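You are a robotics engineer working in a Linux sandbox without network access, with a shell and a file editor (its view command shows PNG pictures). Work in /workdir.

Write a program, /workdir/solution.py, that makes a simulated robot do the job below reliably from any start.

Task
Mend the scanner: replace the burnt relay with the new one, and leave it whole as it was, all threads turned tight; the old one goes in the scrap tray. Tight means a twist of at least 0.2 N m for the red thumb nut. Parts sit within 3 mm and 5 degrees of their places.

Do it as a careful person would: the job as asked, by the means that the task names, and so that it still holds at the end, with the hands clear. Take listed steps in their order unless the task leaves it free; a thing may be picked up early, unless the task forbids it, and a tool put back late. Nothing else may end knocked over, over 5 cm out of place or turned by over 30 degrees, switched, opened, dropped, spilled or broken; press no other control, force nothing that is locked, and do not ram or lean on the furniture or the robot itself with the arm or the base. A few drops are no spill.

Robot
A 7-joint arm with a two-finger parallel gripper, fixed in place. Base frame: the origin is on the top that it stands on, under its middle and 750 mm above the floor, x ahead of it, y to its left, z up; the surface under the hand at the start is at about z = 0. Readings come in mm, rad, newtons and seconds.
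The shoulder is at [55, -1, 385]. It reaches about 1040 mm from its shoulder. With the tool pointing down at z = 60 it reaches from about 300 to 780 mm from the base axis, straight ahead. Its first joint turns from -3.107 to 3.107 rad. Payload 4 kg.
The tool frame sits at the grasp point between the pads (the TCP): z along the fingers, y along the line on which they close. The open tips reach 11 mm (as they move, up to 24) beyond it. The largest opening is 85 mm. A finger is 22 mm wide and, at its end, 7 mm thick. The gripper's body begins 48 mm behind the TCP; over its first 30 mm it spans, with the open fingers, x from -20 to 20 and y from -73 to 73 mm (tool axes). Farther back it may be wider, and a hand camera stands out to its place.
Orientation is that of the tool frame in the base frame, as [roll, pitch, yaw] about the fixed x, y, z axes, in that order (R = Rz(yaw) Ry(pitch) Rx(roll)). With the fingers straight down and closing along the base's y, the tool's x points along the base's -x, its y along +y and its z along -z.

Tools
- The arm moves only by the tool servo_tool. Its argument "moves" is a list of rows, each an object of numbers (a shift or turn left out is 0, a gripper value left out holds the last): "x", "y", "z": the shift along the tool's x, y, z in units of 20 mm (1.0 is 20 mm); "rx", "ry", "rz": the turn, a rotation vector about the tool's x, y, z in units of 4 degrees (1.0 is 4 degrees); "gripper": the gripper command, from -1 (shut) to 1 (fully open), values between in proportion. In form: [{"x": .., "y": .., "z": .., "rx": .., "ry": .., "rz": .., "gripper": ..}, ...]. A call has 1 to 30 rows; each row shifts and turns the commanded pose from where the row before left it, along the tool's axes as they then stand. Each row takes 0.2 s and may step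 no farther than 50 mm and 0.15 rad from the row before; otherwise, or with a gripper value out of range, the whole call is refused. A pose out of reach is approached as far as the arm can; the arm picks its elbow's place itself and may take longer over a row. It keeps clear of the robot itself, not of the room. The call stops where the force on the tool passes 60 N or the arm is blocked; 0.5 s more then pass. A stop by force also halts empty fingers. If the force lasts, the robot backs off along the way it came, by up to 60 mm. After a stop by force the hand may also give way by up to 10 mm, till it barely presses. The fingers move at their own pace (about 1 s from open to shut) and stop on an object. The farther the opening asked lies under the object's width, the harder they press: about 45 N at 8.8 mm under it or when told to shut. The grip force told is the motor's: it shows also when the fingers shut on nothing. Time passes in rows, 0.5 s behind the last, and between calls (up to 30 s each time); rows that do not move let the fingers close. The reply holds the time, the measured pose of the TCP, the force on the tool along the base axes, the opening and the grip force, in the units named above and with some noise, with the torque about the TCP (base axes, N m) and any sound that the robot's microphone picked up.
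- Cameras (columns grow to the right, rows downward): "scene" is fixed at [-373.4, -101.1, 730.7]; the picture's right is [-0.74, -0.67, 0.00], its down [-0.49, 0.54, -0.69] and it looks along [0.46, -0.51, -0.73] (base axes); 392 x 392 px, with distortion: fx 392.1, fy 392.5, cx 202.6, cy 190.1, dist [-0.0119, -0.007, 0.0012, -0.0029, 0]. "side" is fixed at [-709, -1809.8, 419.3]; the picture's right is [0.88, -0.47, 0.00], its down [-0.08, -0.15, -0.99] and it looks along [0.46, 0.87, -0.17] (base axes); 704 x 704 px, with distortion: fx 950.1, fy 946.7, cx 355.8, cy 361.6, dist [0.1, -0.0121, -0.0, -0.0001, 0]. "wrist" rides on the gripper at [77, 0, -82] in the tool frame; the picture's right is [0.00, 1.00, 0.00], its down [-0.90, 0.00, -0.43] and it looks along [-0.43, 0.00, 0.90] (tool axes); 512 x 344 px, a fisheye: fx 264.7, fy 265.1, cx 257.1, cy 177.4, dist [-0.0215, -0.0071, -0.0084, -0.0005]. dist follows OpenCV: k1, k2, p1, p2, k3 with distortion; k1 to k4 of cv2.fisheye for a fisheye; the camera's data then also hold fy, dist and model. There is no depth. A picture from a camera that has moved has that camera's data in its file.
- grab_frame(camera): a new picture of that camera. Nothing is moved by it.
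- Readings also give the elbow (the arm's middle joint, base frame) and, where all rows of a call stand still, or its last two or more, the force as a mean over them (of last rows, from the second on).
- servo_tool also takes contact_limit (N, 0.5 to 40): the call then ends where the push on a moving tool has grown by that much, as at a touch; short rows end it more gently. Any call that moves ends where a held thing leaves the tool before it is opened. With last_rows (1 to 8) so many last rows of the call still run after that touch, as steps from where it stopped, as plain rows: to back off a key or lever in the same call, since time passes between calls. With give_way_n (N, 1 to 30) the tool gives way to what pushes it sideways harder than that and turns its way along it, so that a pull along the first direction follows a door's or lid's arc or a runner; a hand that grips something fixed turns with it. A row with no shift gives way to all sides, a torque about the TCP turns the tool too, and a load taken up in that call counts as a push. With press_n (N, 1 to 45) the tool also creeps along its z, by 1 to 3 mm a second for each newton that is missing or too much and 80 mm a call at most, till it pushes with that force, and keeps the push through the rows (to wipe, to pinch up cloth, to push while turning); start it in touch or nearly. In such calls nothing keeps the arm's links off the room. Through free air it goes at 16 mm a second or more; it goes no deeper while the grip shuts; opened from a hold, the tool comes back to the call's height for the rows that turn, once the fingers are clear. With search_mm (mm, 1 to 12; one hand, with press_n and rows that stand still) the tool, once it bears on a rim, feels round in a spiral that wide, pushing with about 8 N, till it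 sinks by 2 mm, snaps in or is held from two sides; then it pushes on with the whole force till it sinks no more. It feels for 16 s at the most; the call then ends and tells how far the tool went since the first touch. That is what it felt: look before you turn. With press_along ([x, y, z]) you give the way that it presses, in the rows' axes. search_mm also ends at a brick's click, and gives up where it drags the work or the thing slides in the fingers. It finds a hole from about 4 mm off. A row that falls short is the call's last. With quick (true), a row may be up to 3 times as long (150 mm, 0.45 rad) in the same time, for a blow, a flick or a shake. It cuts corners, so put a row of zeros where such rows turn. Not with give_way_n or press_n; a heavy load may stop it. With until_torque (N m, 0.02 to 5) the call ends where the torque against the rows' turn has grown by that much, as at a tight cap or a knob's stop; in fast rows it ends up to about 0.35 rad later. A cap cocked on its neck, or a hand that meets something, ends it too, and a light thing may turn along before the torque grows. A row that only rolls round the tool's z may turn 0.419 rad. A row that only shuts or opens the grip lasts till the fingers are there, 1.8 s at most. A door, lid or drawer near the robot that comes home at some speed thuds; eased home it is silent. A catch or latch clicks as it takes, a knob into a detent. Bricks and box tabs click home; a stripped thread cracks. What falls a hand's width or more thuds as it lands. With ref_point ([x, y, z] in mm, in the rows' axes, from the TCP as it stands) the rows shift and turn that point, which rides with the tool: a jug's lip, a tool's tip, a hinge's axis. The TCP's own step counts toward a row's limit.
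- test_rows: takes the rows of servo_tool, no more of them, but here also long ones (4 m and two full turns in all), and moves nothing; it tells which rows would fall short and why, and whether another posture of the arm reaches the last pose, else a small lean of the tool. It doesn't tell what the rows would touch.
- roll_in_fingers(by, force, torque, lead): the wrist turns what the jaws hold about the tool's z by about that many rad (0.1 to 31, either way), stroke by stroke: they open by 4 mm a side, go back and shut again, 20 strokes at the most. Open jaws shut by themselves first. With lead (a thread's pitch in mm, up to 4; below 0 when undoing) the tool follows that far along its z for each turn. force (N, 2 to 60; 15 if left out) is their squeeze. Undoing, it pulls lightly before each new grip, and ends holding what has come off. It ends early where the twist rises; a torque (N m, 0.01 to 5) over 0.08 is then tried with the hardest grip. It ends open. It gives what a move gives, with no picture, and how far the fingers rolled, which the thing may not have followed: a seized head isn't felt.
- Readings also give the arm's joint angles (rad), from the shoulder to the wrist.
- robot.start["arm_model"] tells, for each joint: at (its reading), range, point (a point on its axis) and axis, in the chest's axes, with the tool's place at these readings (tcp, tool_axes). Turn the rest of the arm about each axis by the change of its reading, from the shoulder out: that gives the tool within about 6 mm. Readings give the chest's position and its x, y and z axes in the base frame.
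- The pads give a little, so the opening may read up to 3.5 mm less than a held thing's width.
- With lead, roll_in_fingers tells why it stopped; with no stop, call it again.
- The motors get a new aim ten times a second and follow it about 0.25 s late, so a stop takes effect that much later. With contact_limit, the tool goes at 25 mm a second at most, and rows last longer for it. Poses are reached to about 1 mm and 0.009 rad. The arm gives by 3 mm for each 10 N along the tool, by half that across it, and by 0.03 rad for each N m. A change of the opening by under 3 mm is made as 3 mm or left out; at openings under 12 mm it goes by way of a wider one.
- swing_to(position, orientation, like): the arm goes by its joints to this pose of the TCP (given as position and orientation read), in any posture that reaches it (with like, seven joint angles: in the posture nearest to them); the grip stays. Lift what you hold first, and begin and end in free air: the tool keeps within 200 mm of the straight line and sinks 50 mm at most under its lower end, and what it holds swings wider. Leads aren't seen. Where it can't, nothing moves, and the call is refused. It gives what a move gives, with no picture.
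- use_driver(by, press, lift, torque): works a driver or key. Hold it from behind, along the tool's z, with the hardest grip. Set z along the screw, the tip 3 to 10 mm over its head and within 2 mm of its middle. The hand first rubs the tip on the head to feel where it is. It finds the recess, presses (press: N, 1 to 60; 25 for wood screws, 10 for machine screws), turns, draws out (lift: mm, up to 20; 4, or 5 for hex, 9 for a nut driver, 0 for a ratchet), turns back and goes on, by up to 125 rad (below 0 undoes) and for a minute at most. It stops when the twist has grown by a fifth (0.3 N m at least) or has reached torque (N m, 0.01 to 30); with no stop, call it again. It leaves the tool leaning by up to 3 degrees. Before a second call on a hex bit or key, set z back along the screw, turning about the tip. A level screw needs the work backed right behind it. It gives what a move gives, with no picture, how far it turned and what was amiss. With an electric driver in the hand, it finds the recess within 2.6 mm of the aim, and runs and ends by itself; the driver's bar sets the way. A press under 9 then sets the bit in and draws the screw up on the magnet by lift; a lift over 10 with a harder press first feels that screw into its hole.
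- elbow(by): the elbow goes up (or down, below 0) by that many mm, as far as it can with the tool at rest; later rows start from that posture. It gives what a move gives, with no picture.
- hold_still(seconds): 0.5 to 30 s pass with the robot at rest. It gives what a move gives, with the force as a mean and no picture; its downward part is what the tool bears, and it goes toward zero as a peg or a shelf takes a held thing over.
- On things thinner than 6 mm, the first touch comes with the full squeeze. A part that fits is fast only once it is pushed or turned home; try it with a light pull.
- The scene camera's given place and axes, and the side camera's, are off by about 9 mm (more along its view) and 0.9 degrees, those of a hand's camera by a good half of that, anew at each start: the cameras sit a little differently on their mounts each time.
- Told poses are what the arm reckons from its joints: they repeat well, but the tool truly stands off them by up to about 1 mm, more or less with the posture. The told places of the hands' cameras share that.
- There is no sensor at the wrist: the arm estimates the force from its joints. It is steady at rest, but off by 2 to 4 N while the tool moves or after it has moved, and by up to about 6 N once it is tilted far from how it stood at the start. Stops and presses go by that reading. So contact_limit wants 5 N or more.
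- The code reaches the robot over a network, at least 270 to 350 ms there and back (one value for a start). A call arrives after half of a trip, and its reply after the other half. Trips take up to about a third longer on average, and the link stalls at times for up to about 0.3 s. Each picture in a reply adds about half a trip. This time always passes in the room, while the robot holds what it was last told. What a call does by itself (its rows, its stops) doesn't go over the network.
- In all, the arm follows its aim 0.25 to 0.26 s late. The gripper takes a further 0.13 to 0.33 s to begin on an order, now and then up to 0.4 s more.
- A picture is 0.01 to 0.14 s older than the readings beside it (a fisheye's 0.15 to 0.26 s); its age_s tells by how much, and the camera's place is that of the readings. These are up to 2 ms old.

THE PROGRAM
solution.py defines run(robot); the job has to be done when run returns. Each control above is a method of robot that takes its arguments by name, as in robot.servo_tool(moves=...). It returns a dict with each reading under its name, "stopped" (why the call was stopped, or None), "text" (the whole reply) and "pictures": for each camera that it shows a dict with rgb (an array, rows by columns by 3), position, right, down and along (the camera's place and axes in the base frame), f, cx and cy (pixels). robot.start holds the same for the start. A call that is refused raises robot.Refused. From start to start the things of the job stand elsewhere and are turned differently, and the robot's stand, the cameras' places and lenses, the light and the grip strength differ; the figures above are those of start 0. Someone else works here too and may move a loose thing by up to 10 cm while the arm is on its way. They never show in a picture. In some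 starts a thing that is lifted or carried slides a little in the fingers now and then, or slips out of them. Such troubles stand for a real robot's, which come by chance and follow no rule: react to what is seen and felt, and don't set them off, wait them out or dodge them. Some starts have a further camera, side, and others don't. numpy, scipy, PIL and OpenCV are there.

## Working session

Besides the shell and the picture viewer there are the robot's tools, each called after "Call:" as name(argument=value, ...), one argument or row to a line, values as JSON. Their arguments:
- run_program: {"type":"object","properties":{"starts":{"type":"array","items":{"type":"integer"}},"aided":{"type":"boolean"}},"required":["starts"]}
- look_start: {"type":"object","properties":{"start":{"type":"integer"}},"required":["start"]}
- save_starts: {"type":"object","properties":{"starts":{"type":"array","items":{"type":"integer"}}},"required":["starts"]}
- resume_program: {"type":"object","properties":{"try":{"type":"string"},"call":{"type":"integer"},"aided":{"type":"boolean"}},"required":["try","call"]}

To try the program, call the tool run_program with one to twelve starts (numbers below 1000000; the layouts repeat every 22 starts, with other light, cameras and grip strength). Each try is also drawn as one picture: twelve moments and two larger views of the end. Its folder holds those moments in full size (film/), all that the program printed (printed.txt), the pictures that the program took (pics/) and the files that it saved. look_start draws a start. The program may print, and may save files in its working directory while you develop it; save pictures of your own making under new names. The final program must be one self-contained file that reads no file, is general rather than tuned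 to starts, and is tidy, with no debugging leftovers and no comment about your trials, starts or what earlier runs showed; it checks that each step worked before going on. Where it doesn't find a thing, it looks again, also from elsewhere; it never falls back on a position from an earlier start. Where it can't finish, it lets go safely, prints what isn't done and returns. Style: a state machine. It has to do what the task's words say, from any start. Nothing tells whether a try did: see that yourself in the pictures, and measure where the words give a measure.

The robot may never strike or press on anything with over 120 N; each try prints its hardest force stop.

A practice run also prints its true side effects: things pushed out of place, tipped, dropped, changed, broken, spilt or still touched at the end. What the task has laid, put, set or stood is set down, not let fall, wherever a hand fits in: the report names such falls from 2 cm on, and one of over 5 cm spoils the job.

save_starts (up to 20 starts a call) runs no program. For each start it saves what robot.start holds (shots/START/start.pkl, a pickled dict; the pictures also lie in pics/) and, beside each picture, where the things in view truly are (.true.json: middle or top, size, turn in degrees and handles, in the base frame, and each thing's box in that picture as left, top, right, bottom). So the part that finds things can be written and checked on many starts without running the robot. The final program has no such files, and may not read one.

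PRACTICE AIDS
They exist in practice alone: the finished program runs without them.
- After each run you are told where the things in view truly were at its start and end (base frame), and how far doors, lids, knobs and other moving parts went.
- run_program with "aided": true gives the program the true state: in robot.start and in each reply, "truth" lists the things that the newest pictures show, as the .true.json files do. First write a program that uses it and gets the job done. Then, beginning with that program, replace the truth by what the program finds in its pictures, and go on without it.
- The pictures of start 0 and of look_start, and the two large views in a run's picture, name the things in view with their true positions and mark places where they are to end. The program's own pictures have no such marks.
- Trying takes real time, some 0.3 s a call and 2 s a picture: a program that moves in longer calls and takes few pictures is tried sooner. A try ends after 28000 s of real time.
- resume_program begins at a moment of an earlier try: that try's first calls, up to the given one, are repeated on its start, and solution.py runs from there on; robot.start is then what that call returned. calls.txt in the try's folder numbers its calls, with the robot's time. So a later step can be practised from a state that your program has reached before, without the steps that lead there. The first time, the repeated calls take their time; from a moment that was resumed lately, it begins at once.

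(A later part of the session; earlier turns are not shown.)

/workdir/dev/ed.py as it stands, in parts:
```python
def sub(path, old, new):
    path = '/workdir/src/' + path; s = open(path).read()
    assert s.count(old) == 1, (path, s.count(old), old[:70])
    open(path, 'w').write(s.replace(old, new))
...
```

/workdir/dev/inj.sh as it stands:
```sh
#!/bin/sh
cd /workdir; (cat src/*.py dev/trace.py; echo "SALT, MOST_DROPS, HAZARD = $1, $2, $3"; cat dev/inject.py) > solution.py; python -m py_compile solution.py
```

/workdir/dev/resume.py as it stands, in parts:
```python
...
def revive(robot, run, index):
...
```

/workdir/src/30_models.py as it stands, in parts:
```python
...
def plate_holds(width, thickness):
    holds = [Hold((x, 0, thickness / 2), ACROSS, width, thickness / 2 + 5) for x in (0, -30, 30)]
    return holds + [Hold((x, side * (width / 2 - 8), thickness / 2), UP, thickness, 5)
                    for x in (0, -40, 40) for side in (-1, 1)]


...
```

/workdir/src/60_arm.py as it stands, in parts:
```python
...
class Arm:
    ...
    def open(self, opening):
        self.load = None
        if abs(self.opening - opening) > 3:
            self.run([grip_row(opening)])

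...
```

```bash
cd /workdir; tail -3 /tmp/br1b.txt; cat dev/at.py; cat dev/trace.py | head -80; ls dev; python dev/at.py 032_start14 | tail -14
```

```text
15 031_start103 ['ok:10:9s', 'ok:10:6s', 'ok:1110:60s', 'ok:1110:53s', 'ok:10:5s', 'ok:10:12s']
17 029_start61 ['ok:10:18s', 'no way:2222:101s', 'ok:10:20s', 'ok:10:13s', 'loop:22222222:141s', 'ok:10:13s']
19 030_start107 ['ok:10:8s', 'ok:10:6s', 'ok:10:7s', 'ok:10:5s', 'ok:10:7s', 'ok:10:6s']
import sys,re
run=sys.argv[1]; calls=[(int(l.split()[0]),float(l.split()[1]),l.split()[3]) for l in open(f'/workdir/runs/{run}/calls.txt') if l[0].isdigit()]
t=0;i=0
for l in open(f'/workdir/runs/{run}/log.txt'):
    m=re.match(r'  (\d+) ',l)
    if m: t=int(m[1]); pics=0
    if l.startswith('    pic'): pics+=1
    if l.startswith('=='):
        c=[c for c in calls if c[1]<=t+0.5 and c[2] not in('grab_frame','test_rows')][-1][0]
        print(f'{i}:{c+pics} {l[3:].strip()}',end=' | '); i+=1
print()


# ================= development trace (not part of the final program)
import time as _time, pickle as _pickle, sys as _sys, warnings as _w, traceback as _tb
_w.filterwarnings('ignore', 'Gimbal')
np.set_printoptions(precision=2, suppress=True, linewidth=200)
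_LOG = open('log.txt', 'w', buffering=1); _J = {'pic': 0}
_SKIP = ('time','position','orientation','wrist_force','torque','opening','grip_force','joint angles','elbow','chest','joints allow','mean force','stops so far','hardest press')
def _vec(T): return None if T is None else np.array([*T[:3,3], *np.degrees(Rotation.from_matrix(T[:3,:3]).as_euler('xyz'))])
def _log(*a): print(*a, file=_LOG)
def _caller(n=2):
    f = _sys._getframe(n); names = []
    while f and len(names) < 4:
        if not f.f_code.co_name.startswith(('<', '_')) and f.f_code.co_name not in ('run', 'follow', 'glide', 'wrapped', 'travel'): names.append(f.f_code.co_name)
        f = f.f_back
    return '<'.join(names[:3])
def _gap(arm, reply):
    if arm.backdrop is None: return ''
    p = arm.linkage.posture(np.array(reply['joint angles']))[1]
    return f"eg{arm.backdrop.gaps(np.eye(4), np.column_stack([[p[3], p[3:5].mean(0)], [95, 85]]))[0].min():.0f}"
_note0 = Arm._note
def _note(self, reply):
    T = pose(reply['position'], Rotation.from_euler('xyz', reply['orientation']).as_matrix()); p = polar(T)
    extra = ' | '.join(l[:170].replace('the force on the tool changed by as much as was asked; the commanded pose now lies on the ','TOUCH ') for l in reply.get('text', '').split('\n') if l and not l.startswith(_SKIP))
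    _log(f"  {reply['time']:.0f} {_caller()} {T[:3,3]} tw{p[3]:.0f} ln{lean(T):.1f} F{reply['wrist_force']} Tz{reply['torque'][2]} op{reply['opening']} g{reply['grip_force']} q3={reply['joint angles'][2]:.2f} q6={reply['joint angles'][5]:.2f} {_gap(self, reply)} {extra}")
    _note0(self, reply)
Arm._note = _note
_look0 = Arm.look
def _look(self):
    v = _look0(self); _J['pic'] += 1; v.number = _J['pic']
    _log(f"    pic {_J['pic']} {_caller()} op{self.opening}")
    return v
Arm.look = _look
_fit0, _locate0, _fit_mount0 = fit, locate, fit_mount
def _name(shape): return next((k for k, v in globals().items() if v is shape and k.isupper()), 'shape')
def fit(views, shape, place, play, *a, **k):
    r = _fit0(views, shape, place, play, *a, **k)
    if _sys._getframe(1).f_code.co_name != '<genexpr>': _log(f"    fit {_name(shape)} {_caller()} q{r[1]:.2f} d{_vec(inverse(place) @ r[0])} at {_vec(r[0])}")
    return r
def locate(views, shape, *a, **k):
    r = _locate0(views, shape, *a, **k); _log(f"    locate {_name(shape)} {_caller()} q{r[1]:.2f} at {_vec(r[0])}"); return r
def fit_mount(*a):
    r = _fit_mount0(*a); _log(f"    mount {r[0]} q{r[2]:.2f} at {_vec(r[1])}"); return r
_mih0 = Job.measure_in_hand
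def _mih(self):
    part = self.arm.load; before = part.in_hand; ok = _mih0(self)
    q = _fit0([_J['view']], part.shape, part.place, [0]*5+[1e-6])[1]
    _log(f"    in hand {part.name} ok={ok} q{q:.2f} d{(part.in_hand-before)[:3,3]} {np.degrees(turn_vector(part.in_hand[:3,:3]@before[:3,:3].T))} now {part.in_hand[:3,3]} at {_vec(part.place)}")
    return ok
Job.measure_in_hand = _mih
_view0 = Arm.view
def _view(self, picture):
    _J['view'] = _view0(self, picture); return _J['view']
Arm.view = _view
_choose0 = Job.choose
def choose(self):
    s = _choose0(self); _log(f"== {s.__name__} {self.part and self.part.name}")
    _J.setdefault('states', []).append((_J['pic'], s.__name__, self.arm.mount, [(t.name, t.place, getattr(t, 'where', None)) for t in self.things()]))
    _pickle.dump(_J['states'], open('states.pkl', 'wb'))
    return s
Job.choose = choose
_after0 = Job.after_trouble
def _after(self, state, trouble):
    if isinstance(trouble, ValueError): _tb.print_exception(trouble); _tb.print_exception(trouble, file=_LOG)
    _log(f"!! {state.__name__}: {trouble}"); return _after0(self, state, trouble)
Job.after_trouble = _after

_cf0 = Arm.can_follow
def _cf(self, path):
    r = _cf0(self, path); _log(f"    can_follow {_caller()} {r}"); return r
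Arm.can_follow = _cf
at.py
bench_right.py
cal13.pkl
cam.py
cases.py
crop.py
dims.py
e1.py
e10.py
e2.py
e3.py
e4.py
e5.py
e6.py
e7.py
e8.py
e9.py
ed.py
inj.sh
inject.py
lay.py
lg.sh
lib0.py
lib1.py
mont.py
offline.py
resume.py
summ.py
trace.py
vis.py
x.sh
x_drop.py
x_ik.py
0:16 set_right new relay | 1:35 lay_down new relay | 2:42 set_right new relay | 3:63 lay_down new relay | 4:72 set_right new relay | 5:81 unscrew first thumb nut | 6:117 park first thumb nut | 7:123 unscrew second thumb nut | 8:157 park second thumb nut | 9:163 lift_off shield plate | 10:172 park shield plate | 11:177 lift_off driver board | 12:186 park driver board | 13:191 search driver board | 14:202 set_right driver board | 15:224 lay_down driver board | 16:231 set_right driver board | 17:252 lay_down driver board | 18:258 set_right driver board | 19:275 lay_down driver board | 20:281 set_right driver board | 21:291 set_right driver board | 22:301 set_right driver board | 23:311 set_right driver board | 24:322 set_right driver board | 25:332 set_right driver board | 
```

```bash
cd /workdir; cat > /tmp/e2.py <<'E'
exec(open('/workdir/dev/ed.py').read())
sub('30_models.py', "thickness / 2 + 5) for x in (0, -30, 30)]", "thickness / 2 + 5) for x in (0, -30, 30, -60, 60)]")
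E
python /tmp/e2.py; cat dev/x.sh; cat dev/x_drop.py; cat dev/inject.py; sed -n 186,196p runs/032_start14/calls.txt | cut -c1-150
```

```text
#!/bin/sh
# x.sh file 'python lines'
cd /workdir; cat src/*.py dev/trace.py dev/resume.py dev/$1 > solution.py; echo "$2" >> solution.py; python -m py_compile solution.py

def ring(job, point, height):
    return [job.look_from(point + 60 * unit(azimuth(point) + t), height, t) for t in (-135, -45, 45, 135)]
def drop(job, part, point, height, side, pitch):
    arm = job.arm
    if arm.load is None:
        job.part = part; job.fetch()
    tool = pose([*point[:2], height], arm.tool[:3, :3])
    if apart(tool, job.scanner.place) < 100:
        tool = pose(tool[:3, 3], down(bearing(arm.tool[:, 0]) + wrap(bearing(job.scanner.place[:, 0]) + RNG.normal(0, 15) - bearing(arm.tool[:, 0]), 180)))
    job.travel(tool)
    for share in (1, .8, .6):
        end = tool @ pose(axes=turn(np.radians([side * share, pitch * share, 0])))
        if strain(end) < 0 and job.room().clearance([end], arm.balls()) > 3: break
    arm.follow(line(arm.tool, end, 20))
    arm.open(80); part.where = LOST; part.ready = False
    arm.follow(line(arm.tool, tool, 20)); arm.follow(line(arm.tool, at_height(tool, 190), 30))
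def run(robot):
    global RNG
    RNG = np.random.default_rng(SEED)
    job = revive(robot, '020_start19', 18)
    for n, (index, over, height, side, pitch) in enumerate(PLAN):
        part = job.part = job.parts[index]
        point = part.middle if over is None else apply(job.scanner.place, [*over, 0])
        try:
            drop(job, part, point, height, side, pitch)
            _snapshot(job, f'{n}', ring(job, point * [1, 1, 0], 170))
        except Trouble as e: print(part.name, e)


# ================= development only: drop the load at random to exercise the recovery
_run0, _init0 = Arm.run, Arm.__init__
def _init(self, robot):
    _init0(self, robot)
    _J['rng'] = np.random.default_rng(int(abs(np.sum(robot.start['pictures']['scene']['position']) * 1000)) + SALT); _J['drops'] = 0
def _run(self, rows, **options):
    moving = self.load is not None and rows and not options.get('press_n') and all('gripper' not in r for r in rows)
    if moving and _J['drops'] < MOST_DROPS:
        hits = np.flatnonzero(_J['rng'].random(len(rows)) < HAZARD)
        if len(hits):
            k = hits[0]; _J['drops'] += 1; part = self.load
            rows = [dict(r) for r in rows[:k + 3]]; rows[k].update(grip_row(self.pinch + 7))
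            self.load = None; _run0(self, rows, **options); self.run([{}, {}]); self.run([grip_row(0)]); self.load = part
            _log(f"## injected drop of {part.name} in {_caller()} at {self.tool[:3, 3]}")
            self._note(self.reply)
            return False
    return _run0(self, rows, **options)
Arm.run, Arm.__init__ = _run, _init
186 577.9 s servo_tool
187 581.0 s servo_tool
188 582.2 s servo_tool
189 583.9 s servo_tool
190 585.5 s servo_tool
191 587.3 s servo_tool
192 592.9 s servo_tool
193 595.2 s elbow
194 595.6 s grab_frame
195 599.4 s servo_tool
196 599.8 s grab_frame
```

```bash
cd /workdir; cat > dev/x_go.py <<'E'

def run(robot):
    job = revive(robot, RUN, INDEX)
    job.find_scanner = job.choose
    job.run()
E
dev/x.sh x_go.py "RUN, INDEX = '032_start14', 13"
```

```text
(no output)
```

Call:
resume_program(
  try="032_start14",
  call=191,
  aided=true,
)

```text
start 14: the program ran to its end; ended at 1649 s after 411 calls; force stops 0; side effects: none; picture: runs/033_start14/film.png
truly, at the start (base frame, mm): relay scanner middle [330.0, 304.0, 54.0], turned 46.0 degrees; orange hold-down bar middle [330.0, 304.0, 63.0], turned 46.0 degrees; driver board middle [330.0, 304.0, 81.0], turned 46.0 degrees; shield plate middle [330.0, 304.0, 101.0], turned 46.0 degrees; blue relay middle [293.0, 264.0, 39.0], turned 46.0 degrees; blue relay middle [318.0, 290.0, 39.0], turned 46.0 degrees; new relay middle [511.0, 381.0, 8.0], turned 0.0 degrees; blue relay middle [367.0, 343.0, 39.0], turned 46.0 degrees; red thumb nut middle [269.0, 240.0, 103.0], turned 46.0 degrees; red thumb nut middle [391.0, 367.0, 103.0], turned 46.0 degrees; burnt relay middle [342.0, 317.0, 39.0], turned 46.0 degrees; scrap tray top [452.0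, 517.0, 4.0], turned -46.0 degrees
truly, at the end (base frame, mm): relay scanner middle [330.0, 303.0, 54.0], turned 47.0 degrees; orange hold-down bar middle [330.0, 303.0, 63.0], turned 47.0 degrees; driver board middle [330.0, 304.0, 81.0], turned 46.0 degrees; shield plate middle [330.0, 303.0, 101.0], turned 47.0 degrees; blue relay middle [293.0, 264.0, 39.0], turned 47.0 degrees; blue relay middle [318.0, 290.0, 39.0], turned 47.0 degrees; new relay middle [342.0, 317.0, 39.0], turned 47.0 degrees; blue relay middle [367.0, 343.0, 39.0], turned 47.0 degrees; red thumb nut middle [269.0, 240.0, 103.0], turned 0.0 degrees; red thumb nut middle [390.0, 367.0, 103.0], turned -53.0 degrees; burnt relay middle [452.0, 516.0, 20.0], turned 52.0 degrees; scrap tray top [452.0, 517.0, 4.0], turned -46.0 degrees; scanner leaflet middle [120.0, 425.0, 133.0], turned 43.0 degrees; scrap tray middle [452.0, 517.0, 15.0], turned -46.0 degrees; relay holder middle [598.0, 342.0, 8.0], turned 52.0 degrees
set_right: no room for the elbow
fetch: the hold-down bar is no longer where it was
Done: the new relay is in, the scanner is closed and the burnt relay is in the scrap tray.
```

```bash
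cd /workdir; grep -v 'pic ' runs/033_start14/log.txt | sed -n 1,110p | cut -c1-190 | grep -v 'look_from'; tail -3 /tmp/br1b.txt
```

```text
  587 revive [457.3 383.  178.7] tw2 ln0.1 F[1.8, 0.5, -0.2] Tz0.04 op36.0 g0.1 q3=-0.30 q6=0.94  
== search driver board
    locate DRIVER spot<look_closely<find q0.77 at [ 444.88  311.57   21.61  171.33   -0.21 -133.89]
== set_right driver board
    locate DRIVER spot<look_closely<find q0.81 at [ 444.76  311.4    21.94 -172.47    0.27   46.21]
    can_follow plan_move<set_right True
  701 reach_for<pick_up<set_right [492.6 348.9  83.3] tw8 ln7.5 F[1.2, 0.4, 0.2] Tz-0.14 op36.0 g0.0 q3=0.27 q6=0.84 eg252 
  702 open<reach_for<pick_up [492.3 348.8  83.2] tw8 ln7.5 F[1.2, 0.5, 0.3] Tz-0.14 op68.0 g0.1 q3=0.27 q6=0.84 eg252 
    fit DRIVER make_sure_of<reach_for<pick_up q0.88 d[-0.72 -0.1   0.02  0.    0.01  0.06] at [ 444.2   310.96   21.53 -172.47    0.27   46.15]
  706 feel<lower<reach_for [487.1 353.9  38.3] tw7 ln7.5 F[0.9, 1.5, 2.6] Tz0.09 op68.0 g0.1 q3=0.24 q6=0.76 eg251 
  707 steer<reach_for<pick_up [487.9 352.9  34.4] tw6 ln7.5 F[0.8, -1.4, 2.1] Tz-0.06 op68.0 g0.0 q3=0.24 q6=0.75 eg252 
    fit DRIVER make_sure_of<reach_for<pick_up q0.94 d[-0.58 -0.27  0.04  0.    0.03  0.19] at [ 444.17  311.18   21.53 -172.47    0.27   46.01]
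  709 take<pick_up<set_right [488.  352.9  34.8] tw7 ln7.7 F[0.0, 0.7, 1.6] Tz-0.01 op54.0 g49.0 q3=0.24 q6=0.75 eg253 
  711 feel<draw_up<pick_up [488.3 352.9  49.3] tw7 ln7.7 F[0.4, -0.9, -0.7] Tz-0.15 op54.0 g49.1 q3=0.24 q6=0.77 eg252 
== lay_down driver board
    can_follow plan_move<lay_down True
  716 set_down<leave_on_bench<lay_down [405.9 133.8  84.6] tw24 ln43.9 F[-2.0, 4.9, 0.4] Tz-0.35 op54.0 g48.8 q3=0.86 q6=0.17 eg33 
  720 raise_elbow<set_down<leave_on_bench [406.2 134.3  84.3] tw24 ln43.8 F[-1.6, 1.8, 0.4] Tz-0.12 op54.0 g48.6 q3=0.22 q6=0.58 eg193 out of reach, approached as far as the arm can: row 1
    fit DRIVER measure_in_hand<set_down<leave_on_bench q0.84 d[-1.39  0.83  0.01 -0.   -0.1   0.38] at [369.94  84.06  74.48 136.01  -0.2   44.86]
    in hand driver board ok=True q0.84 d[-1.39  0.84  0.  ] [-0.   -0.1   0.38] now [-61.3    0.34  13.34] at [369.94  84.06  74.48 136.01  -0.2   44.86]
  727 feel<lower<set_down [406.6 135.   37.6] tw24 ln43.8 F[-1.2, 1.5, -0.5] Tz-0.08 op54.0 g48.8 q3=0.24 q6=0.53 eg160 
  728 let_go<leave_on_bench<lay_down [406.8 135.4  40.8] tw24 ln43.8 F[-1.0, 1.1, 0.9] Tz-0.18 op54.0 g48.6 q3=0.24 q6=0.53 eg164 
  730 open<let_go<leave_on_bench [407.  135.2  41.3] tw25 ln44.1 F[1.2, 1.3, 1.4] Tz-0.24 op69.6 g0.1 q3=0.24 q6=0.54 eg164 
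  731 leave_on_bench<lay_down [383.9 157.1  73.4] tw20 ln43.9 F[-1.1, 2.0, 1.1] Tz-0.15 op69.6 g0.1 q3=0.16 q6=0.63 eg174 
== set_right driver board
    locate DRIVER spot<look_closely<find q0.86 at [ 396.     64.33   20.8  -137.67    0.13   47.97]
    can_follow plan_move<set_right True
  790 reach_for<pick_up<set_right [348.9  96.1 137. ] tw-150 ln40.6 F[-2.0, 1.0, 1.4] Tz0.03 op69.6 g0.1 q3=0.99 q6=0.12 eg27 
  793 raise_elbow<reach_for<pick_up [348.7  96.  137.1] tw-150 ln40.5 F[-0.3, 3.2, 0.8] Tz-0.32 op69.6 g0.0 q3=0.92 q6=0.07 eg43 out of reach, approached as far as the arm can: row 1
  794 raise_elbow<reach_for<pick_up [348.7  96.  137. ] tw-150 ln40.5 F[-0.3, 3.0, 0.9] Tz-0.29 op69.6 g0.1 q3=0.92 q6=0.07 eg43 out of reach, approached as far as the arm can: row 1
  795 raise_elbow<reach_for<pick_up [348.7  96.  137.1] tw-150 ln40.5 F[-0.3, 3.1, 0.9] Tz-0.33 op69.6 g0.1 q3=0.92 q6=0.07 eg43 out of reach, approached as far as the arm can: row 1
  796 raise_elbow<reach_for<pick_up [348.7  96.  137.1] tw-150 ln40.5 F[-0.3, 3.0, 0.8] Tz-0.31 op69.6 g0.0 q3=0.92 q6=0.07 eg43 out of reach, approached as far as the arm can: row 1
  797 raise_elbow<reach_for<pick_up [348.7  96.  137.1] tw-150 ln40.5 F[-0.4, 3.1, 0.9] Tz-0.32 op69.6 g0.1 q3=0.92 q6=0.07 eg43 out of reach, approached as far as the arm can: row 1
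  798 raise_elbow<reach_for<pick_up [348.7  96.  137.1] tw-150 ln40.5 F[-0.3, 3.1, 0.9] Tz-0.33 op69.6 g0.0 q3=0.92 q6=0.07 eg43 out of reach, approached as far as the arm can: row 1
!! set_right: no room for the elbow
  800 feel<draw_up<back_off [348.5  96.1 157.1] tw-150 ln40.4 F[-1.2, 0.3, 1.4] Tz-0.26 op69.6 g0.0 q3=1.04 q6=0.15 eg35 
== set_right driver board
    locate DRIVER spot<look_closely<find q0.82 at [ 396.13   64.32   21.    137.54   -0.06 -132.09]
    can_follow plan_move<set_right True
  855 reach_for<pick_up<set_right [346.9 107.6 129.4] tw44 ln40.6 F[-0.9, 2.1, 0.3] Tz-0.28 op69.6 g0.1 q3=0.91 q6=0.08 eg34 
  861 raise_elbow<reach_for<pick_up [346.6 107.4 129.3] tw44 ln40.4 F[-1.6, 0.8, 2.2] Tz0.01 op69.6 g0.0 q3=0.36 q6=0.43 eg157 out of reach, approached as far as the arm can: row 1
  863 reach_for<pick_up<set_right [347.9 107.3  78.5] tw27 ln47.6 F[-1.6, 3.2, 1.4] Tz-0.21 op69.6 g0.0 q3=0.41 q6=0.40 eg79 
  866 open<reach_for<pick_up [347.9 107.2  78.8] tw27 ln47.5 F[-1.6, 3.2, 1.5] Tz-0.2 op16.0 g0.1 q3=0.41 q6=0.40 eg79 
    fit DRIVER make_sure_of<reach_for<pick_up q0.39 d[ 0.01  0.72 -0.66  0.   -0.3  -0.33] at [ 396.85   63.67   20.2  -137.54    0.06   48.35]
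  869 feel<lower<reach_for [372.4  86.4  47.7] tw33 ln47.6 F[0.4, 1.5, 0.7] Tz-0.45 op16.0 g0.1 q3=0.42 q6=0.39 eg94 
  870 steer<reach_for<pick_up [374.7  83.2  45.1] tw33 ln47.6 F[-1.2, 1.7, 1.5] Tz-0.2 op16.0 g0.0 q3=0.40 q6=0.42 eg101 
    fit DRIVER make_sure_of<reach_for<pick_up q0.46 d[ 0.22  0.51 -0.47 -0.   -0.04 -0.04] at [ 396.79   64.02   20.2  -137.54    0.06   47.97]
  872 take<pick_up<set_right [375.   83.6  45.3] tw33 ln47.7 F[-1.2, 1.6, 1.5] Tz-0.14 op1.6 g43.9 q3=0.40 q6=0.42 eg101 
  874 feel<draw_up<pick_up [375.   83.6  60.7] tw33 ln47.5 F[-0.5, 3.1, 0.4] Tz-0.24 op1.6 g44.4 q3=0.44 q6=0.40 eg98 
== lay_down driver board
    can_follow plan_move<lay_down True
  880 set_down<leave_on_bench<lay_down [572.8 398.8  89.7] tw-8 ln44.9 F[2.7, -1.7, 0.0] Tz0.26 op1.6 g44.0 q3=0.50 q6=-1.46 eg272 
  882 raise_elbow<set_down<leave_on_bench [573.  399.   90.2] tw-8 ln44.9 F[0.0, -0.2, -0.7] Tz-0.02 op1.6 g43.7 q3=0.15 q6=-1.31 eg320 out of reach, approached as far as the arm can: row 1
    fit DRIVER measure_in_hand<set_down<leave_on_bench q0.53 d[ 0.05  0.    0.4  -0.66 -0.01  0.01] at [559.47 421.96  63.05 -45.59  -0.02  30.4 ]
    in hand driver board ok=True q0.53 d[ 0.05 -0.4   0.  ] [-0.66 -0.01 -0.01] now [-0.36  0.28 38.05] at [559.47 421.96  63.05 -45.59  -0.02  30.4 ]
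  891 feel<lower<set_down [573.9 398.   47.1] tw-8 ln45.1 F[1.1, -2.1, 1.8] Tz0.25 op1.6 g44.0 q3=0.16 q6=-1.29 eg308 stopped in row 11: TOUCH row's line, as far along as the tool got
  892 open<let_go<leave_on_bench [573.8 398.2  47. ] tw-8 ln45.1 F[1.4, -1.0, 0.5] Tz0.22 op16.8 g0.1 q3=0.16 q6=-1.29 eg308 
  894 leave_on_bench<lay_down [590.  370.7  78.9] tw-5 ln45.1 F[-0.1, -1.3, -1.0] Tz-0.28 op16.8 g0.1 q3=0.18 q6=-1.36 eg325 
== unwind driver board
  895 unwind [589.6 370.6 179.4] tw-5 ln44.9 F[1.1, 0.3, 0.5] Tz0.07 op16.8 g0.2 q3=0.22 q6=-1.46 eg323 
  899 unwind [589.8 370.6 179.7] tw68 ln45.4 F[2.1, -0.7, -0.5] Tz0.14 op16.8 g0.1 q3=0.01 q6=-1.39 eg351 
  901 unwind [589.2 371.4 299.7] tw68 ln45.3 F[0.2, -0.3, 0.1] Tz-0.17 op16.8 g0.0 q3=0.01 q6=-1.55 eg366 
  910 swing<unwind [345.4 321.5 339.7] tw0 ln0.0 F[0.0, 1.4, 1.2] Tz-0.15 op16.8 g0.2 q3=-0.13 q6=1.14 eg318 
== set_right driver board
    locate DRIVER spot<look_closely<find q0.89 at [ 564.12  413.96    0.68   -0.37   -0.16 -149.77]
== lift_off hold-down bar
    fit shape measure_scanner<lift_off q0.79 d[ 0.14  0.06  0.    0.    0.   -0.  ] at [329.03 303.02   0.     0.     0.    46.63]
  972 reach_for<lift_off [328.8 302.9 130.1] tw-2 ln0.2 F[1.5, -0.2, 2.2] Tz-0.04 op16.8 g0.0 q3=-0.35 q6=0.53 eg315 
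  973 open<reach_for<lift_off [328.5 303.  130.2] tw-2 ln0.2 F[1.8, 0.2, 1.8] Tz-0.11 op36.0 g0.2 q3=-0.34 q6=0.53 eg315 
    fit shape make_sure_of<reach_for<lift_off q0.88 d[-0.1  -0.04  0.    0.    0.    0.03] at [328.99 302.92   0.     0.     0.    46.66]
  976 feel<lower<reach_for [329.  303.2  84.3] tw-2 ln0.3 F[1.3, 1.5, 1.6] Tz-0.19 op36.0 g0.0 q3=-0.27 q6=0.42 eg280 
  978 steer<reach_for<lift_off [329.1 303.2  81.1] tw-2 ln0.2 F[0.4, 1.4, 1.3] Tz-0.22 op36.0 g0.1 q3=-0.27 q6=0.41 eg278 
  979 take<lift_off [329.1 303.   81.1] tw-2 ln0.2 F[0.3, 1.1, 1.4] Tz-0.22 op22.0 g50.7 q3=-0.27 q6=0.41 eg278 
  982 feel<draw_up<lift_off [329.4 302.7 141. ] tw-2 ln0.2 F[0.9, -0.8, 1.2] Tz-0.18 op22.0 g51.3 q3=-0.36 q6=0.57 eg322 
== park hold-down bar
  986 set_down<leave_on_bench<park [323.9 116.3  70. ] tw-23 ln0.1 F[0.9, 2.0, -0.3] Tz-0.13 op22.0 g50.6 q3=-0.00 q6=0.01 eg322 
    fit BAR measure_in_hand<set_down<leave_on_bench q0.98 d[ 0.07 -0.18 -0.    0.05 -0.31  0.05] at [324.07 116.18  43.9    0.04  -0.6    0.56]
    in hand hold-down bar ok=True q0.98 d[0.07 0.18 0.  ] [ 0.05  0.31 -0.05] now [ 0.11  0.13 26.1 ] at [324.07 116.18  43.9    0.04  -0.6    0.56]
19 030_start107 ['ok:10:8s', 'ok:10:6s', 'ok:10:7s', 'ok:10:5s', 'ok:10:7s', 'ok:10:6s']
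21 031_start109 ['no way:2222:156s', 'ok:10:12s', 'ok:10:24s', 'ok:10:25s', 'ok:10:7s', 'no way:2222:147s']
Counter({'ok': 61, 'no way': 3, 'noget': 1, 'loop': 1})
```

```bash
cd /workdir; dev/inj.sh 1 3 0.008
```

```text
(no output)
```

Call:
run_program(
  starts=[2,3,6,7,9,12,15,16,17,21],
  aided=true,
)

```text
start 2: the program ran to its end; ended at 2502 s after 630 calls; force stops 0; side effects: rs burnt was dropped, not set down; picture: runs/034_start2/film.png
truly, at the start (base frame, mm): relay scanner middle [395.0, 295.0, 54.0], turned 34.0 degrees; orange hold-down bar middle [395.0, 295.0, 63.0], turned 34.0 degrees; driver board middle [395.0, 295.0, 81.0], turned 34.0 degrees; shield plate middle [396.0, 295.0, 101.0], turned 34.0 degrees; blue relay middle [351.0, 265.0, 39.0], turned 34.0 degrees; blue relay middle [380.0, 285.0, 39.0], turned 34.0 degrees; new relay middle [602.0, 211.0, 8.0], turned 76.0 degrees; blue relay middle [440.0, 325.0, 39.0], turned 34.0 degrees; red thumb nut middle [322.0, 246.0, 103.0], turned 34.0 degrees; red thumb nut middle [469.0, 343.0, 103.0], turned 34.0 degrees; burnt relay middle [410.0, 305.0, 39.0], turned 34.0 degrees; scrap tray top [569.0, 505.0, 4.0], turned 60.0 degrees; scanner leaflet middle [248.0, 437.0, 133.0], turned 45.0 degrees
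truly, at the end (base frame, mm): relay scanner middle [395.0, 295.0, 54.0], turned 34.0 degrees; orange hold-down bar middle [302.0, 140.0, 8.0], turned -46.0 degrees; driver board middle [494.0, 124.0, 10.0], turned 29.0 degrees; shield plate middle [462.0, 196.0, 10.0], turned 29.0 degrees; blue relay middle [350.0, 265.0, 39.0], turned 34.0 degrees; blue relay middle [380.0, 285.0, 39.0], turned 34.0 degrees; new relay middle [493.0, 52.0, 16.0], turned 29.0 degrees; blue relay middle [440.0, 325.0, 39.0], turned 34.0 degrees; red thumb nut middle [510.0, 405.0, 8.0], turned 52.0 degrees; red thumb nut middle [574.0, 274.0, 8.0], turned 71.0 degrees; burnt relay middle [439.0, 359.0, 38.0], turned 34.0 degrees; scrap tray top [569.0, 505.0, 4.0], turned 60.0 degrees; relay holder middle [612.0, 351.0, 8.0], turned 56.0 degrees; scanner leaflet middle [248.0, 437.0, 133.0], turned 45.0 degrees; scrap tray middle [569.0, 505.0, 15.0], turned 60.0 degrees
park: the first thumb nut slipped out of the fingers
scrap: the burnt relay slipped out of the fingers
set_right: the burnt relay is nowhere to be seen
set_right: the burnt relay is nowhere to be seen
set_right: the burnt relay is nowhere to be seen
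set_right: the burnt relay is nowhere to be seen
set_right: the burnt relay is no longer where it was
set_right: the burnt relay is nowhere to be seen
Not finished: the new relay is not in the scanner; the shield plate is not in the scanner; the driver board is not in the scanner; the hold-down bar is not in the scanner; the first thumb nut is not in the scanner; the second thumb nut is not in the scanner; the burnt relay is not in the scrap tray.

start 3: the program ran to its end; ended at 1532 s after 594 calls; force stops 0; side effects: none; picture: runs/034_start3/film.png
truly, at the start (base frame, mm): relay scanner middle [339.0, -141.0, 54.0], turned 9.0 degrees; orange hold-down bar middle [339.0, -141.0, 63.0], turned 9.0 degrees; driver board middle [339.0, -141.0, 81.0], turned 9.0 degrees; shield plate middle [339.0, -141.0, 101.0], turned 9.0 degrees; blue relay middle [286.0, -150.0, 39.0], turned 9.0 degrees; blue relay middle [322.0, -144.0, 39.0], turned 9.0 degrees; new relay middle [627.0, -268.0, 13.0], turned -34.0 degrees; blue relay middle [393.0, -133.0, 39.0], turned 9.0 degrees; red thumb nut middle [253.0, -155.0, 103.0], turned 9.0 degrees; red thumb nut middle [426.0, -127.0, 103.0], turned 9.0 degrees; burnt relay middle [357.0, -139.0, 39.0], turned 9.0 degrees; scrap tray top [609.0, -68.0, 4.0], turned -111.0 degrees; scrap tray middle [609.0, -68.0, 15.0], turned -111.0 degrees; scanner leaflet middle [440.0, 128.0, 133.0], turned 0.0 degrees; relay holder middle [605.0, -236.0, 8.0], turned -34.0 degrees
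truly, at the end (base frame, mm): relay scanner middle [339.0, -141.0, 54.0], turned 9.0 degrees; orange hold-down bar middle [339.0, -141.0, 63.0], turned 9.0 degrees; driver board middle [339.0, -141.0, 81.0], turned 9.0 degrees; shield plate middle [339.0, -141.0, 101.0], turned 9.0 degrees; blue relay middle [286.0, -150.0, 39.0], turned 9.0 degrees; blue relay middle [322.0, -144.0, 39.0], turned 9.0 degrees; new relay middle [357.0, -138.0, 39.0], turned 9.0 degrees; blue relay middle [393.0, -133.0, 39.0], turned 9.0 degrees; red thumb nut middle [253.0, -155.0, 103.0], turned -5.0 degrees; red thumb nut middle [426.0, -127.0, 103.0], turned 3.0 degrees; burnt relay middle [609.0, -68.0, 20.0], turned -7.0 degrees; scrap tray top [609.0, -68.0, 4.0], turned -111.0 degrees; scanner leaflet middle [440.0, 128.0, 133.0], turned 0.0 degrees; scrap tray middle [609.0, -68.0, 15.0], turned -111.0 degrees; relay holder middle [605.0, -236.0, 8.0], turned -34.0 degrees
lay_down: the new relay slipped out of the fingers
lay_down: the new relay slipped out of the fingers
Done: the new relay is in, the scanner is closed and the burnt relay is in the scrap tray.

start 6: the program ran to its end; ended at 1660 s after 608 calls; force stops 0; side effects: none; picture: runs/034_start6/film.png
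truly, at the start (base frame, mm): relay scanner middle [386.0, 195.0, 54.0], turned 100.0 degrees; orange hold-down bar middle [386.0, 195.0, 63.0], turned 100.0 degrees; driver board middle [386.0, 195.0, 81.0], turned 100.0 degrees; shield plate middle [386.0, 195.0, 101.0], turned 100.0 degrees; blue relay middle [395.0, 141.0, 39.0], turned 100.0 degrees; blue relay middle [389.0, 177.0, 39.0], turned 100.0 degrees; new relay middle [677.0, 298.0, 8.0], turned -108.0 degrees; blue relay middle [377.0, 248.0, 39.0], turned 100.0 degrees; red thumb nut middle [401.0, 108.0, 103.0], turned 100.0 degrees; red thumb nut middle [371.0, 281.0, 103.0], turned 100.0 degrees; burnt relay middle [383.0, 212.0, 39.0], turned 100.0 degrees; scrap tray top [495.0, 390.0, 4.0], turned 129.0 degrees; scrap tray middle [495.0, 390.0, 15.0], turned 129.0 degrees; scanner leaflet middle [234.0, 409.0, 133.0], turned 46.0 degrees
truly, at the end (base frame, mm): relay scanner middle [386.0, 194.0, 54.0], turned 100.0 degrees; orange hold-down bar middle [386.0, 195.0, 63.0], turned 99.0 degrees; driver board middle [386.0, 194.0, 81.0], turned 100.0 degrees; shield plate middle [385.0, 194.0, 101.0], turned 100.0 degrees; blue relay middle [395.0, 141.0, 39.0], turned 100.0 degrees; blue relay middle [389.0, 177.0, 39.0], turned 100.0 degrees; new relay middle [383.0, 212.0, 39.0], turned 99.0 degrees; blue relay middle [377.0, 248.0, 39.0], turned 100.0 degrees; red thumb nut middle [400.0, 108.0, 103.0], turned 97.0 degrees; red thumb nut middle [371.0, 281.0, 103.0], turned 66.0 degrees; burnt relay middle [495.0, 390.0, 20.0], turned 42.0 degrees; scrap tray top [495.0, 390.0, 4.0], turned 129.0 degrees; scanner leaflet middle [234.0, 409.0, 133.0], turned 46.0 degrees; scrap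 tray middle [495.0, 390.0, 15.0], turned 129.0 degrees; relay holder middle [623.0, 482.0, 8.0], turned 9.0 degrees
lay_down: the new relay slipped out of the fingers
park: the second thumb nut slipped out of the fingers
park: the driver board slipped out of the fingers
Done: the new relay is in, the scanner is closed and the burnt relay is in the scrap tray.

start 7: the program ran to its end; ended at 1015 s after 296 calls; force stops 0; side effects: none; picture: runs/034_start7/film.png
truly, at the start (base frame, mm): relay scanner middle [355.0, 116.0, 54.0], turned -14.0 degrees; orange hold-down bar middle [355.0, 116.0, 63.0], turned -14.0 degrees; driver board middle [355.0, 116.0, 81.0], turned -14.0 degrees; shield plate middle [355.0, 116.0, 101.0], turned -14.0 degrees; blue relay middle [302.0, 129.0, 39.0], turned -14.0 degrees; blue relay middle [337.0, 120.0, 39.0], turned -14.0 degrees; new relay middle [619.0, 343.0, 8.0], turned -106.0 degrees; blue relay middle [407.0, 102.0, 39.0], turned -14.0 degrees; red thumb nut middle [270.0, 137.0, 103.0], turned -14.0 degrees; red thumb nut middle [440.0, 94.0, 103.0], turned -14.0 degrees; burnt relay middle [372.0, 111.0, 39.0], turned -14.0 degrees; scrap tray top [433.0, 322.0, 4.0], turned 47.0 degrees; scrap tray middle [433.0, 322.0, 15.0], turned 47.0 degrees; relay holder middle [566.0, 408.0, 8.0], turned 26.0 degrees; scanner leaflet middle [254.0, 430.0, 133.0], turned 46.0 degrees
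truly, at the end (base frame, mm): relay scanner middle [355.0, 115.0, 54.0], turned -14.0 degrees; orange hold-down bar middle [361.0, 196.0, 8.0], turned -15.0 degrees; driver board middle [532.0, 188.0, 10.0], turned 90.0 degrees; shield plate middle [332.0, 4.0, 10.0], turned -15.0 degrees; blue relay middle [302.0, 129.0, 39.0], turned -14.0 degrees; blue relay middle [337.0, 120.0, 39.0], turned -14.0 degrees; new relay middle [493.0, 36.0, 16.0], turned -31.0 degrees; blue relay middle [407.0, 102.0, 39.0], turned -14.0 degrees; red thumb nut middle [333.0, 293.0, 8.0], turned 47.0 degrees; red thumb nut middle [357.0, -85.0, 8.0], turned 4.0 degrees; burnt relay middle [372.0, 111.0, 39.0], turned -14.0 degrees; scrap tray top [433.0, 322.0, 4.0], turned 47.0 degrees; scanner leaflet middle [254.0, 430.0, 133.0], turned 46.0 degrees; scrap tray middle [433.0, 322.0, 15.0], turned 47.0 degrees; relay holder middle [566.0, 408.0, 8.0], turned 26.0 degrees
lay_down: the new relay slipped out of the fingers
park: the hold-down bar slipped out of the fingers
set_right: the hand cannot get at the hold-down bar
set_right: the hand cannot get at the hold-down bar
set_right: the hand cannot get at the hold-down bar
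set_right: the hand cannot get at the hold-down bar
set_right: the hand cannot get at the hold-down bar
set_right: the hand cannot get at the hold-down bar
Not finished: the new relay is not in the scanner; the shield plate is not in the scanner; the driver board is not in the scanner; the hold-down bar is not in the scanner; the first thumb nut is not in the scanner; the second thumb nut is not in the scanner; the burnt relay is not in the scrap tray.

start 9: the program ran to its end; ended at 1856 s after 668 calls; force stops 0; side effects: none; picture: runs/034_start9/film.png
truly, at the start (base frame, mm): relay scanner middle [280.0, 368.0, 54.0], turned -10.0 degrees; orange hold-down bar middle [280.0, 368.0, 63.0], turned -10.0 degrees; driver board middle [280.0, 368.0, 81.0], turned -10.0 degrees; shield plate middle [280.0, 368.0, 101.0], turned -10.0 degrees; blue relay middle [227.0, 377.0, 39.0], turned -10.0 degrees; blue relay middle [262.0, 371.0, 39.0], turned -10.0 degrees; new relay middle [508.0, 443.0, 13.0], turned -56.0 degrees; blue relay middle [333.0, 359.0, 39.0], turned -10.0 degrees; red thumb nut middle [193.0, 383.0, 103.0], turned -10.0 degrees; red thumb nut middle [366.0, 353.0, 103.0], turned -10.0 degrees; burnt relay middle [297.0, 365.0, 39.0], turned -10.0 degrees; scrap tray top [414.0, 573.0, 4.0], turned 52.0 degrees; relay holder middle [474.0, 464.0, 8.0], turned 34.0 degrees; scanner leaflet middle [92.0, 541.0, 133.0], turned 43.0 degrees
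truly, at the end (base frame, mm): relay scanner middle [280.0, 368.0, 54.0], turned -10.0 degrees; orange hold-down bar middle [279.0, 368.0, 63.0], turned -10.0 degrees; driver board middle [279.0, 368.0, 81.0], turned -9.0 degrees; shield plate middle [279.0, 368.0, 101.0], turned -10.0 degrees; blue relay middle [227.0, 377.0, 39.0], turned -10.0 degrees; blue relay middle [262.0, 371.0, 39.0], turned -10.0 degrees; new relay middle [298.0, 365.0, 39.0], turned -10.0 degrees; blue relay middle [333.0, 359.0, 39.0], turned -10.0 degrees; red thumb nut middle [193.0, 383.0, 103.0], turned 18.0 degrees; red thumb nut middle [366.0, 353.0, 103.0], turned -17.0 degrees; burnt relay middle [414.0, 573.0, 20.0], turned 58.0 degrees; scrap tray top [414.0, 573.0, 4.0], turned 52.0 degrees; scanner leaflet middle [92.0, 541.0, 133.0], turned 43.0 degrees; relay holder middle [474.0, 464.0, 8.0], turned 34.0 degrees; scrap tray middle [414.0, 573.0, 15.0], turned 52.0 degrees
lay_down: the new relay slipped out of the fingers
lay_down: the new relay slipped out of the fingers
lay_down: the new relay slipped out of the fingers
Done: the new relay is in, the scanner is closed and the burnt relay is in the scrap tray.

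start 12: the program ran to its end; ended at 1572 s after 565 calls; force stops 0; side effects: none; picture: runs/034_start12/film.png
truly, at the start (base frame, mm): relay scanner middle [417.0, 147.0, 54.0], turned 72.0 degrees; orange hold-down bar middle [417.0, 147.0, 63.0], turned 72.0 degrees; driver board middle [417.0, 147.0, 81.0], turned 72.0 degrees; shield plate middle [417.0, 147.0, 101.0], turned 72.0 degrees; blue relay middle [400.0, 96.0, 39.0], turned 72.0 degrees; blue relay middle [412.0, 130.0, 39.0], turned 72.0 degrees; new relay middle [402.0, 364.0, 8.0], turned 65.0 degrees; blue relay middle [434.0, 199.0, 39.0], turned 72.0 degrees; red thumb nut middle [390.0, 64.0, 103.0], turned 72.0 degrees; red thumb nut middle [445.0, 231.0, 103.0], turned 72.0 degrees; burnt relay middle [423.0, 164.0, 39.0], turned 72.0 degrees; scrap tray top [546.0, 421.0, 4.0], turned 155.0 degrees; scanner leaflet middle [265.0, 448.0, 133.0], turned 45.0 degrees
truly, at the end (base frame, mm): relay scanner middle [417.0, 147.0, 54.0], turned 72.0 degrees; orange hold-down bar middle [417.0, 147.0, 63.0], turned 72.0 degrees; driver board middle [418.0, 147.0, 81.0], turned 72.0 degrees; shield plate middle [417.0, 148.0, 101.0], turned 72.0 degrees; blue relay middle [400.0, 96.0, 39.0], turned 72.0 degrees; blue relay middle [412.0, 130.0, 39.0], turned 72.0 degrees; new relay middle [423.0, 164.0, 39.0], turned 73.0 degrees; blue relay middle [434.0, 198.0, 39.0], turned 72.0 degrees; red thumb nut middle [390.0, 64.0, 103.0], turned 120.0 degrees; red thumb nut middle [445.0, 231.0, 103.0], turned 51.0 degrees; burnt relay middle [549.0, 421.0, 20.0], turned -10.0 degrees; scrap tray top [546.0, 421.0, 4.0], turned 155.0 degrees; scanner leaflet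 middle [265.0, 448.0, 133.0], turned 45.0 degrees; relay holder middle [671.0, 281.0, 8.0], turned 57.0 degrees; scrap tray middle [546.0, 421.0, 15.0], turned 155.0 degrees
park: the shield plate slipped out of the fingers
park: the driver board slipped out of the fingers
scrap: the burnt relay slipped out of the fingers
Done: the new relay is in, the scanner is closed and the burnt relay is in the scrap tray.

start 15: the program ran to its end; ended at 3162 s after 748 calls; force stops 0; side effects: rs nut1 on the floor; picture: runs/034_start15/film.png
truly, at the start (base frame, mm): relay scanner middle [260.0, 297.0, 54.0], turned 132.0 degrees; orange hold-down bar middle [260.0, 297.0, 63.0], turned 132.0 degrees; driver board middle [260.0, 297.0, 81.0], turned 132.0 degrees; shield plate middle [260.0, 297.0, 101.0], turned 132.0 degrees; blue relay middle [296.0, 257.0, 39.0], turned 132.0 degrees; blue relay middle [272.0, 284.0, 39.0], turned 132.0 degrees; new relay middle [321.0, 632.0, 8.0], turned 56.0 degrees; blue relay middle [224.0, 337.0, 39.0], turned 132.0 degrees; red thumb nut middle [319.0, 232.0, 103.0], turned 132.0 degrees; red thumb nut middle [201.0, 363.0, 103.0], turned 132.0 degrees; burnt relay middle [248.0, 311.0, 39.0], turned 132.0 degrees; scrap tray top [203.0, 510.0, 4.0], turned -163.0 degrees; scrap tray middle [203.0, 510.0, 15.0], turned -163.0 degrees; scanner leaflet middle [13.0, 482.0, 133.0], turned 91.0 degrees
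truly, at the end (base frame, mm): relay scanner middle [260.0, 297.0, 54.0], turned 132.0 degrees; orange hold-down bar middle [260.0, 297.0, 63.0], turned 132.0 degrees; driver board middle [259.0, 297.0, 81.0], turned 132.0 degrees; shield plate middle [386.0, 389.0, 14.0], turned 129.0 degrees; blue relay middle [296.0, 257.0, 39.0], turned 132.0 degrees; blue relay middle [272.0, 284.0, 39.0], turned 132.0 degrees; new relay middle [308.0, 438.0, 8.0], turned 151.0 degrees; blue relay middle [224.0, 337.0, 39.0], turned 132.0 degrees; red thumb nut middle [349.0, 362.0, 10.0], turned 94.0 degrees; red thumb nut middle [488.0, 209.0, -738.0], turned -78.0 degrees; burnt relay middle [248.0, 311.0, 39.0], turned 132.0 degrees; scrap tray top [203.0, 510.0, 4.0], turned -163.0 degrees; scrap tray middle [203.0, 510.0, 15.0], turned -163.0 degrees; scanner leaflet middle [13.0, 482.0, 133.0], turned 91.0 degrees
unscrew: the first thumb nut slipped out of the fingers
park: the second thumb nut slipped out of the fingers
park: the shield plate slipped out of the fingers
search: the shield plate is nowhere to be seen
search: the shield plate is nowhere to be seen
search: the shield plate is nowhere to be seen
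search: the shield plate is nowhere to be seen
search: the shield plate is nowhere to be seen
search: the shield plate is nowhere to be seen
Not finished: the new relay is not in the scanner; the shield plate is not in the scanner; the first thumb nut is not in the scanner; the second thumb nut is not in the scanner; the burnt relay is not in the scrap tray.

start 16: the program ran to its end; ended at 937 s after 264 calls; force stops 0; side effects: none; picture: runs/034_start16/film.png
truly, at the start (base frame, mm): relay scanner middle [152.0, 362.0, 54.0], turned 93.0 degrees; orange hold-down bar middle [152.0, 362.0, 63.0], turned 93.0 degrees; driver board middle [152.0, 362.0, 81.0], turned 93.0 degrees; shield plate middle [152.0, 362.0, 101.0], turned 93.0 degrees; blue relay middle [155.0, 308.0, 39.0], turned 93.0 degrees; blue relay middle [153.0, 344.0, 39.0], turned 93.0 degrees; new relay middle [164.0, 701.0, 10.0], turned -70.0 degrees; blue relay middle [149.0, 416.0, 39.0], turned 93.0 degrees; red thumb nut middle [157.0, 274.0, 103.0], turned 93.0 degrees; red thumb nut middle [148.0, 450.0, 103.0], turned 93.0 degrees; burnt relay middle [151.0, 380.0, 39.0], turned 93.0 degrees; scrap tray top [81.0, 575.0, 4.0], turned -104.0 degrees
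truly, at the end (base frame, mm): relay scanner middle [152.0, 362.0, 54.0], turned 93.0 degrees; orange hold-down bar middle [152.0, 362.0, 63.0], turned 93.0 degrees; driver board middle [152.0, 362.0, 81.0], turned 93.0 degrees; shield plate middle [265.0, 391.0, 18.0], turned 88.0 degrees; blue relay middle [155.0, 308.0, 39.0], turned 93.0 degrees; blue relay middle [153.0, 344.0, 39.0], turned 93.0 degrees; new relay middle [295.0, 530.0, 16.0], turned 142.0 degrees; blue relay middle [149.0, 416.0, 39.0], turned 93.0 degrees; red thumb nut middle [248.0, 208.0, 8.0], turned 164.0 degrees; red thumb nut middle [292.0, 311.0, 10.0], turned 99.0 degrees; burnt relay middle [151.0, 380.0, 39.0], turned 93.0 degrees; scrap tray top [81.0, 575.0, 4.0], turned -104.0 degrees; scrap tray middle [81.0, 575.0, 15.0], turned -104.0 degrees
lay_down: the new relay slipped out of the fingers
park: the shield plate is not borne at the height of the bench
back_off: the shield plate slipped out of the fingers
set_right: the hand cannot get at the shield plate
set_right: the hand cannot get at the shield plate
set_right: the hand cannot get at the shield plate
set_right: the hand cannot get at the shield plate
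set_right: the hand cannot get at the shield plate
set_right: the hand cannot get at the shield plate
Not finished: the new relay is not in the scanner; the shield plate is not in the scanner; the first thumb nut is not in the scanner; the second thumb nut is not in the scanner; the burnt relay is not in the scrap tray.

start 17: the program ran to its end; ended at 1578 s after 591 calls; force stops 0; side effects: none; picture: runs/034_start17/film.png
truly, at the start (base frame, mm): relay scanner middle [31.0, -379.0, 54.0], turned -104.0 degrees; orange hold-down bar middle [31.0, -379.0, 63.0], turned -104.0 degrees; driver board middle [31.0, -379.0, 81.0], turned -104.0 degrees; shield plate middle [31.0, -379.0, 101.0], turned -104.0 degrees; blue relay middle [44.0, -326.0, 39.0], turned -104.0 degrees; blue relay middle [35.0, -361.0, 39.0], turned -104.0 degrees; new relay middle [156.0, -440.0, 8.0], turned -124.0 degrees; blue relay middle [18.0, -431.0, 39.0], turned -104.0 degrees; red thumb nut middle [52.0, -293.0, 103.0], turned -104.0 degrees; red thumb nut middle [10.0, -464.0, 103.0], turned -104.0 degrees; burnt relay middle [27.0, -396.0, 39.0], turned -104.0 degrees; scrap tray top [100.0, -663.0, 4.0], turned 11.0 degrees; scanner leaflet middle [324.0, -488.0, 133.0], turned -90.0 degrees; relay holder middle [-60.0, -589.0, 8.0], turned -105.0 degrees; scrap tray middle [100.0, -663.0, 15.0], turned 11.0 degrees
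truly, at the end (base frame, mm): relay scanner middle [31.0, -379.0, 54.0], turned -104.0 degrees; orange hold-down bar middle [31.0, -379.0, 63.0], turned -104.0 degrees; driver board middle [32.0, -378.0, 81.0], turned -104.0 degrees; shield plate middle [31.0, -378.0, 101.0], turned -104.0 degrees; blue relay middle [44.0, -326.0, 39.0], turned -104.0 degrees; blue relay middle [35.0, -361.0, 39.0], turned -104.0 degrees; new relay middle [27.0, -396.0, 39.0], turned -104.0 degrees; blue relay middle [18.0, -431.0, 39.0], turned -104.0 degrees; red thumb nut middle [52.0, -293.0, 103.0], turned 155.0 degrees; red thumb nut middle [10.0, -464.0, 103.0], turned -151.0 degrees; burnt relay middle [100.0, -664.0, 20.0], turned -86.0 degrees; scrap tray top [100.0, -663.0, 4.0], turned 11.0 degrees; relay holder middle [-60.0, -589.0, 8.0], turned -105.0 degrees; scanner leaflet middle [324.0, -488.0, 133.0], turned -90.0 degrees; scrap tray middle [100.0, -663.0, 15.0], turned 11.0 degrees
park: the first thumb nut slipped out of the fingers
fetch: the hold-down bar slipped out of the fingers
Done: the new relay is in, the scanner is closed and the burnt relay is in the scrap tray.

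start 21: the program ran to its end; ended at 2675 s after 913 calls; force stops 0; side effects: none; picture: runs/034_start21/film.png
truly, at the start (base frame, mm): relay scanner middle [451.0, 57.0, 54.0], turned 21.0 degrees; orange hold-down bar middle [451.0, 57.0, 63.0], turned 21.0 degrees; driver board middle [451.0, 57.0, 81.0], turned 21.0 degrees; shield plate middle [451.0, 57.0, 101.0], turned 21.0 degrees; blue relay middle [400.0, 38.0, 39.0], turned 21.0 degrees; blue relay middle [434.0, 51.0, 39.0], turned 21.0 degrees; new relay middle [699.0, -5.0, 14.0], turned -47.0 degrees; blue relay middle [501.0, 76.0, 39.0], turned 21.0 degrees; red thumb nut middle [368.0, 25.0, 103.0], turned 21.0 degrees; red thumb nut middle [533.0, 89.0, 103.0], turned 21.0 degrees; burnt relay middle [467.0, 63.0, 39.0], turned 21.0 degrees; scrap tray top [702.0, 156.0, 4.0], turned 69.0 degrees; relay holder middle [669.0, 12.0, 8.0], turned 25.0 degrees
truly, at the end (base frame, mm): relay scanner middle [451.0, 57.0, 54.0], turned 21.0 degrees; orange hold-down bar middle [451.0, 57.0, 63.0], turned 22.0 degrees; driver board middle [451.0, 56.0, 81.0], turned 21.0 degrees; shield plate middle [450.0, 57.0, 101.0], turned 21.0 degrees; blue relay middle [400.0, 37.0, 39.0], turned 21.0 degrees; blue relay middle [434.0, 50.0, 39.0], turned 21.0 degrees; new relay middle [468.0, 63.0, 39.0], turned -159.0 degrees; blue relay middle [501.0, 76.0, 39.0], turned 21.0 degrees; red thumb nut middle [533.0, 89.0, 103.0], turned 89.0 degrees; red thumb nut middle [369.0, 25.0, 103.0], turned 84.0 degrees; burnt relay middle [703.0, 157.0, 20.0], turned 14.0 degrees; scrap tray top [702.0, 156.0, 4.0], turned 69.0 degrees; relay holder middle [669.0, 12.0, 8.0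], turned 25.0 degrees; scanner leaflet middle [309.0, 336.0, 133.0], turned 2.0 degrees; scrap tray middle [702.0, 156.0, 15.0], turned 69.0 degrees
park: the hold-down bar slipped out of the fingers
mount: the new relay slipped out of the fingers
mount: the first thumb nut slipped out of the fingers
set_right: the first thumb nut is no longer where it was
set_right: the hand cannot get at the second thumb nut
set_right: the hand cannot get at the second thumb nut
set_right: the hand cannot get at the second thumb nut
set_right: the hand cannot get at the second thumb nut
set_right: the hand cannot get at the second thumb nut
lay_down: the second thumb nut is not borne at the height of the bench
Done: the new relay is in, the scanner is closed and the burnt relay is in the scrap tray.
```

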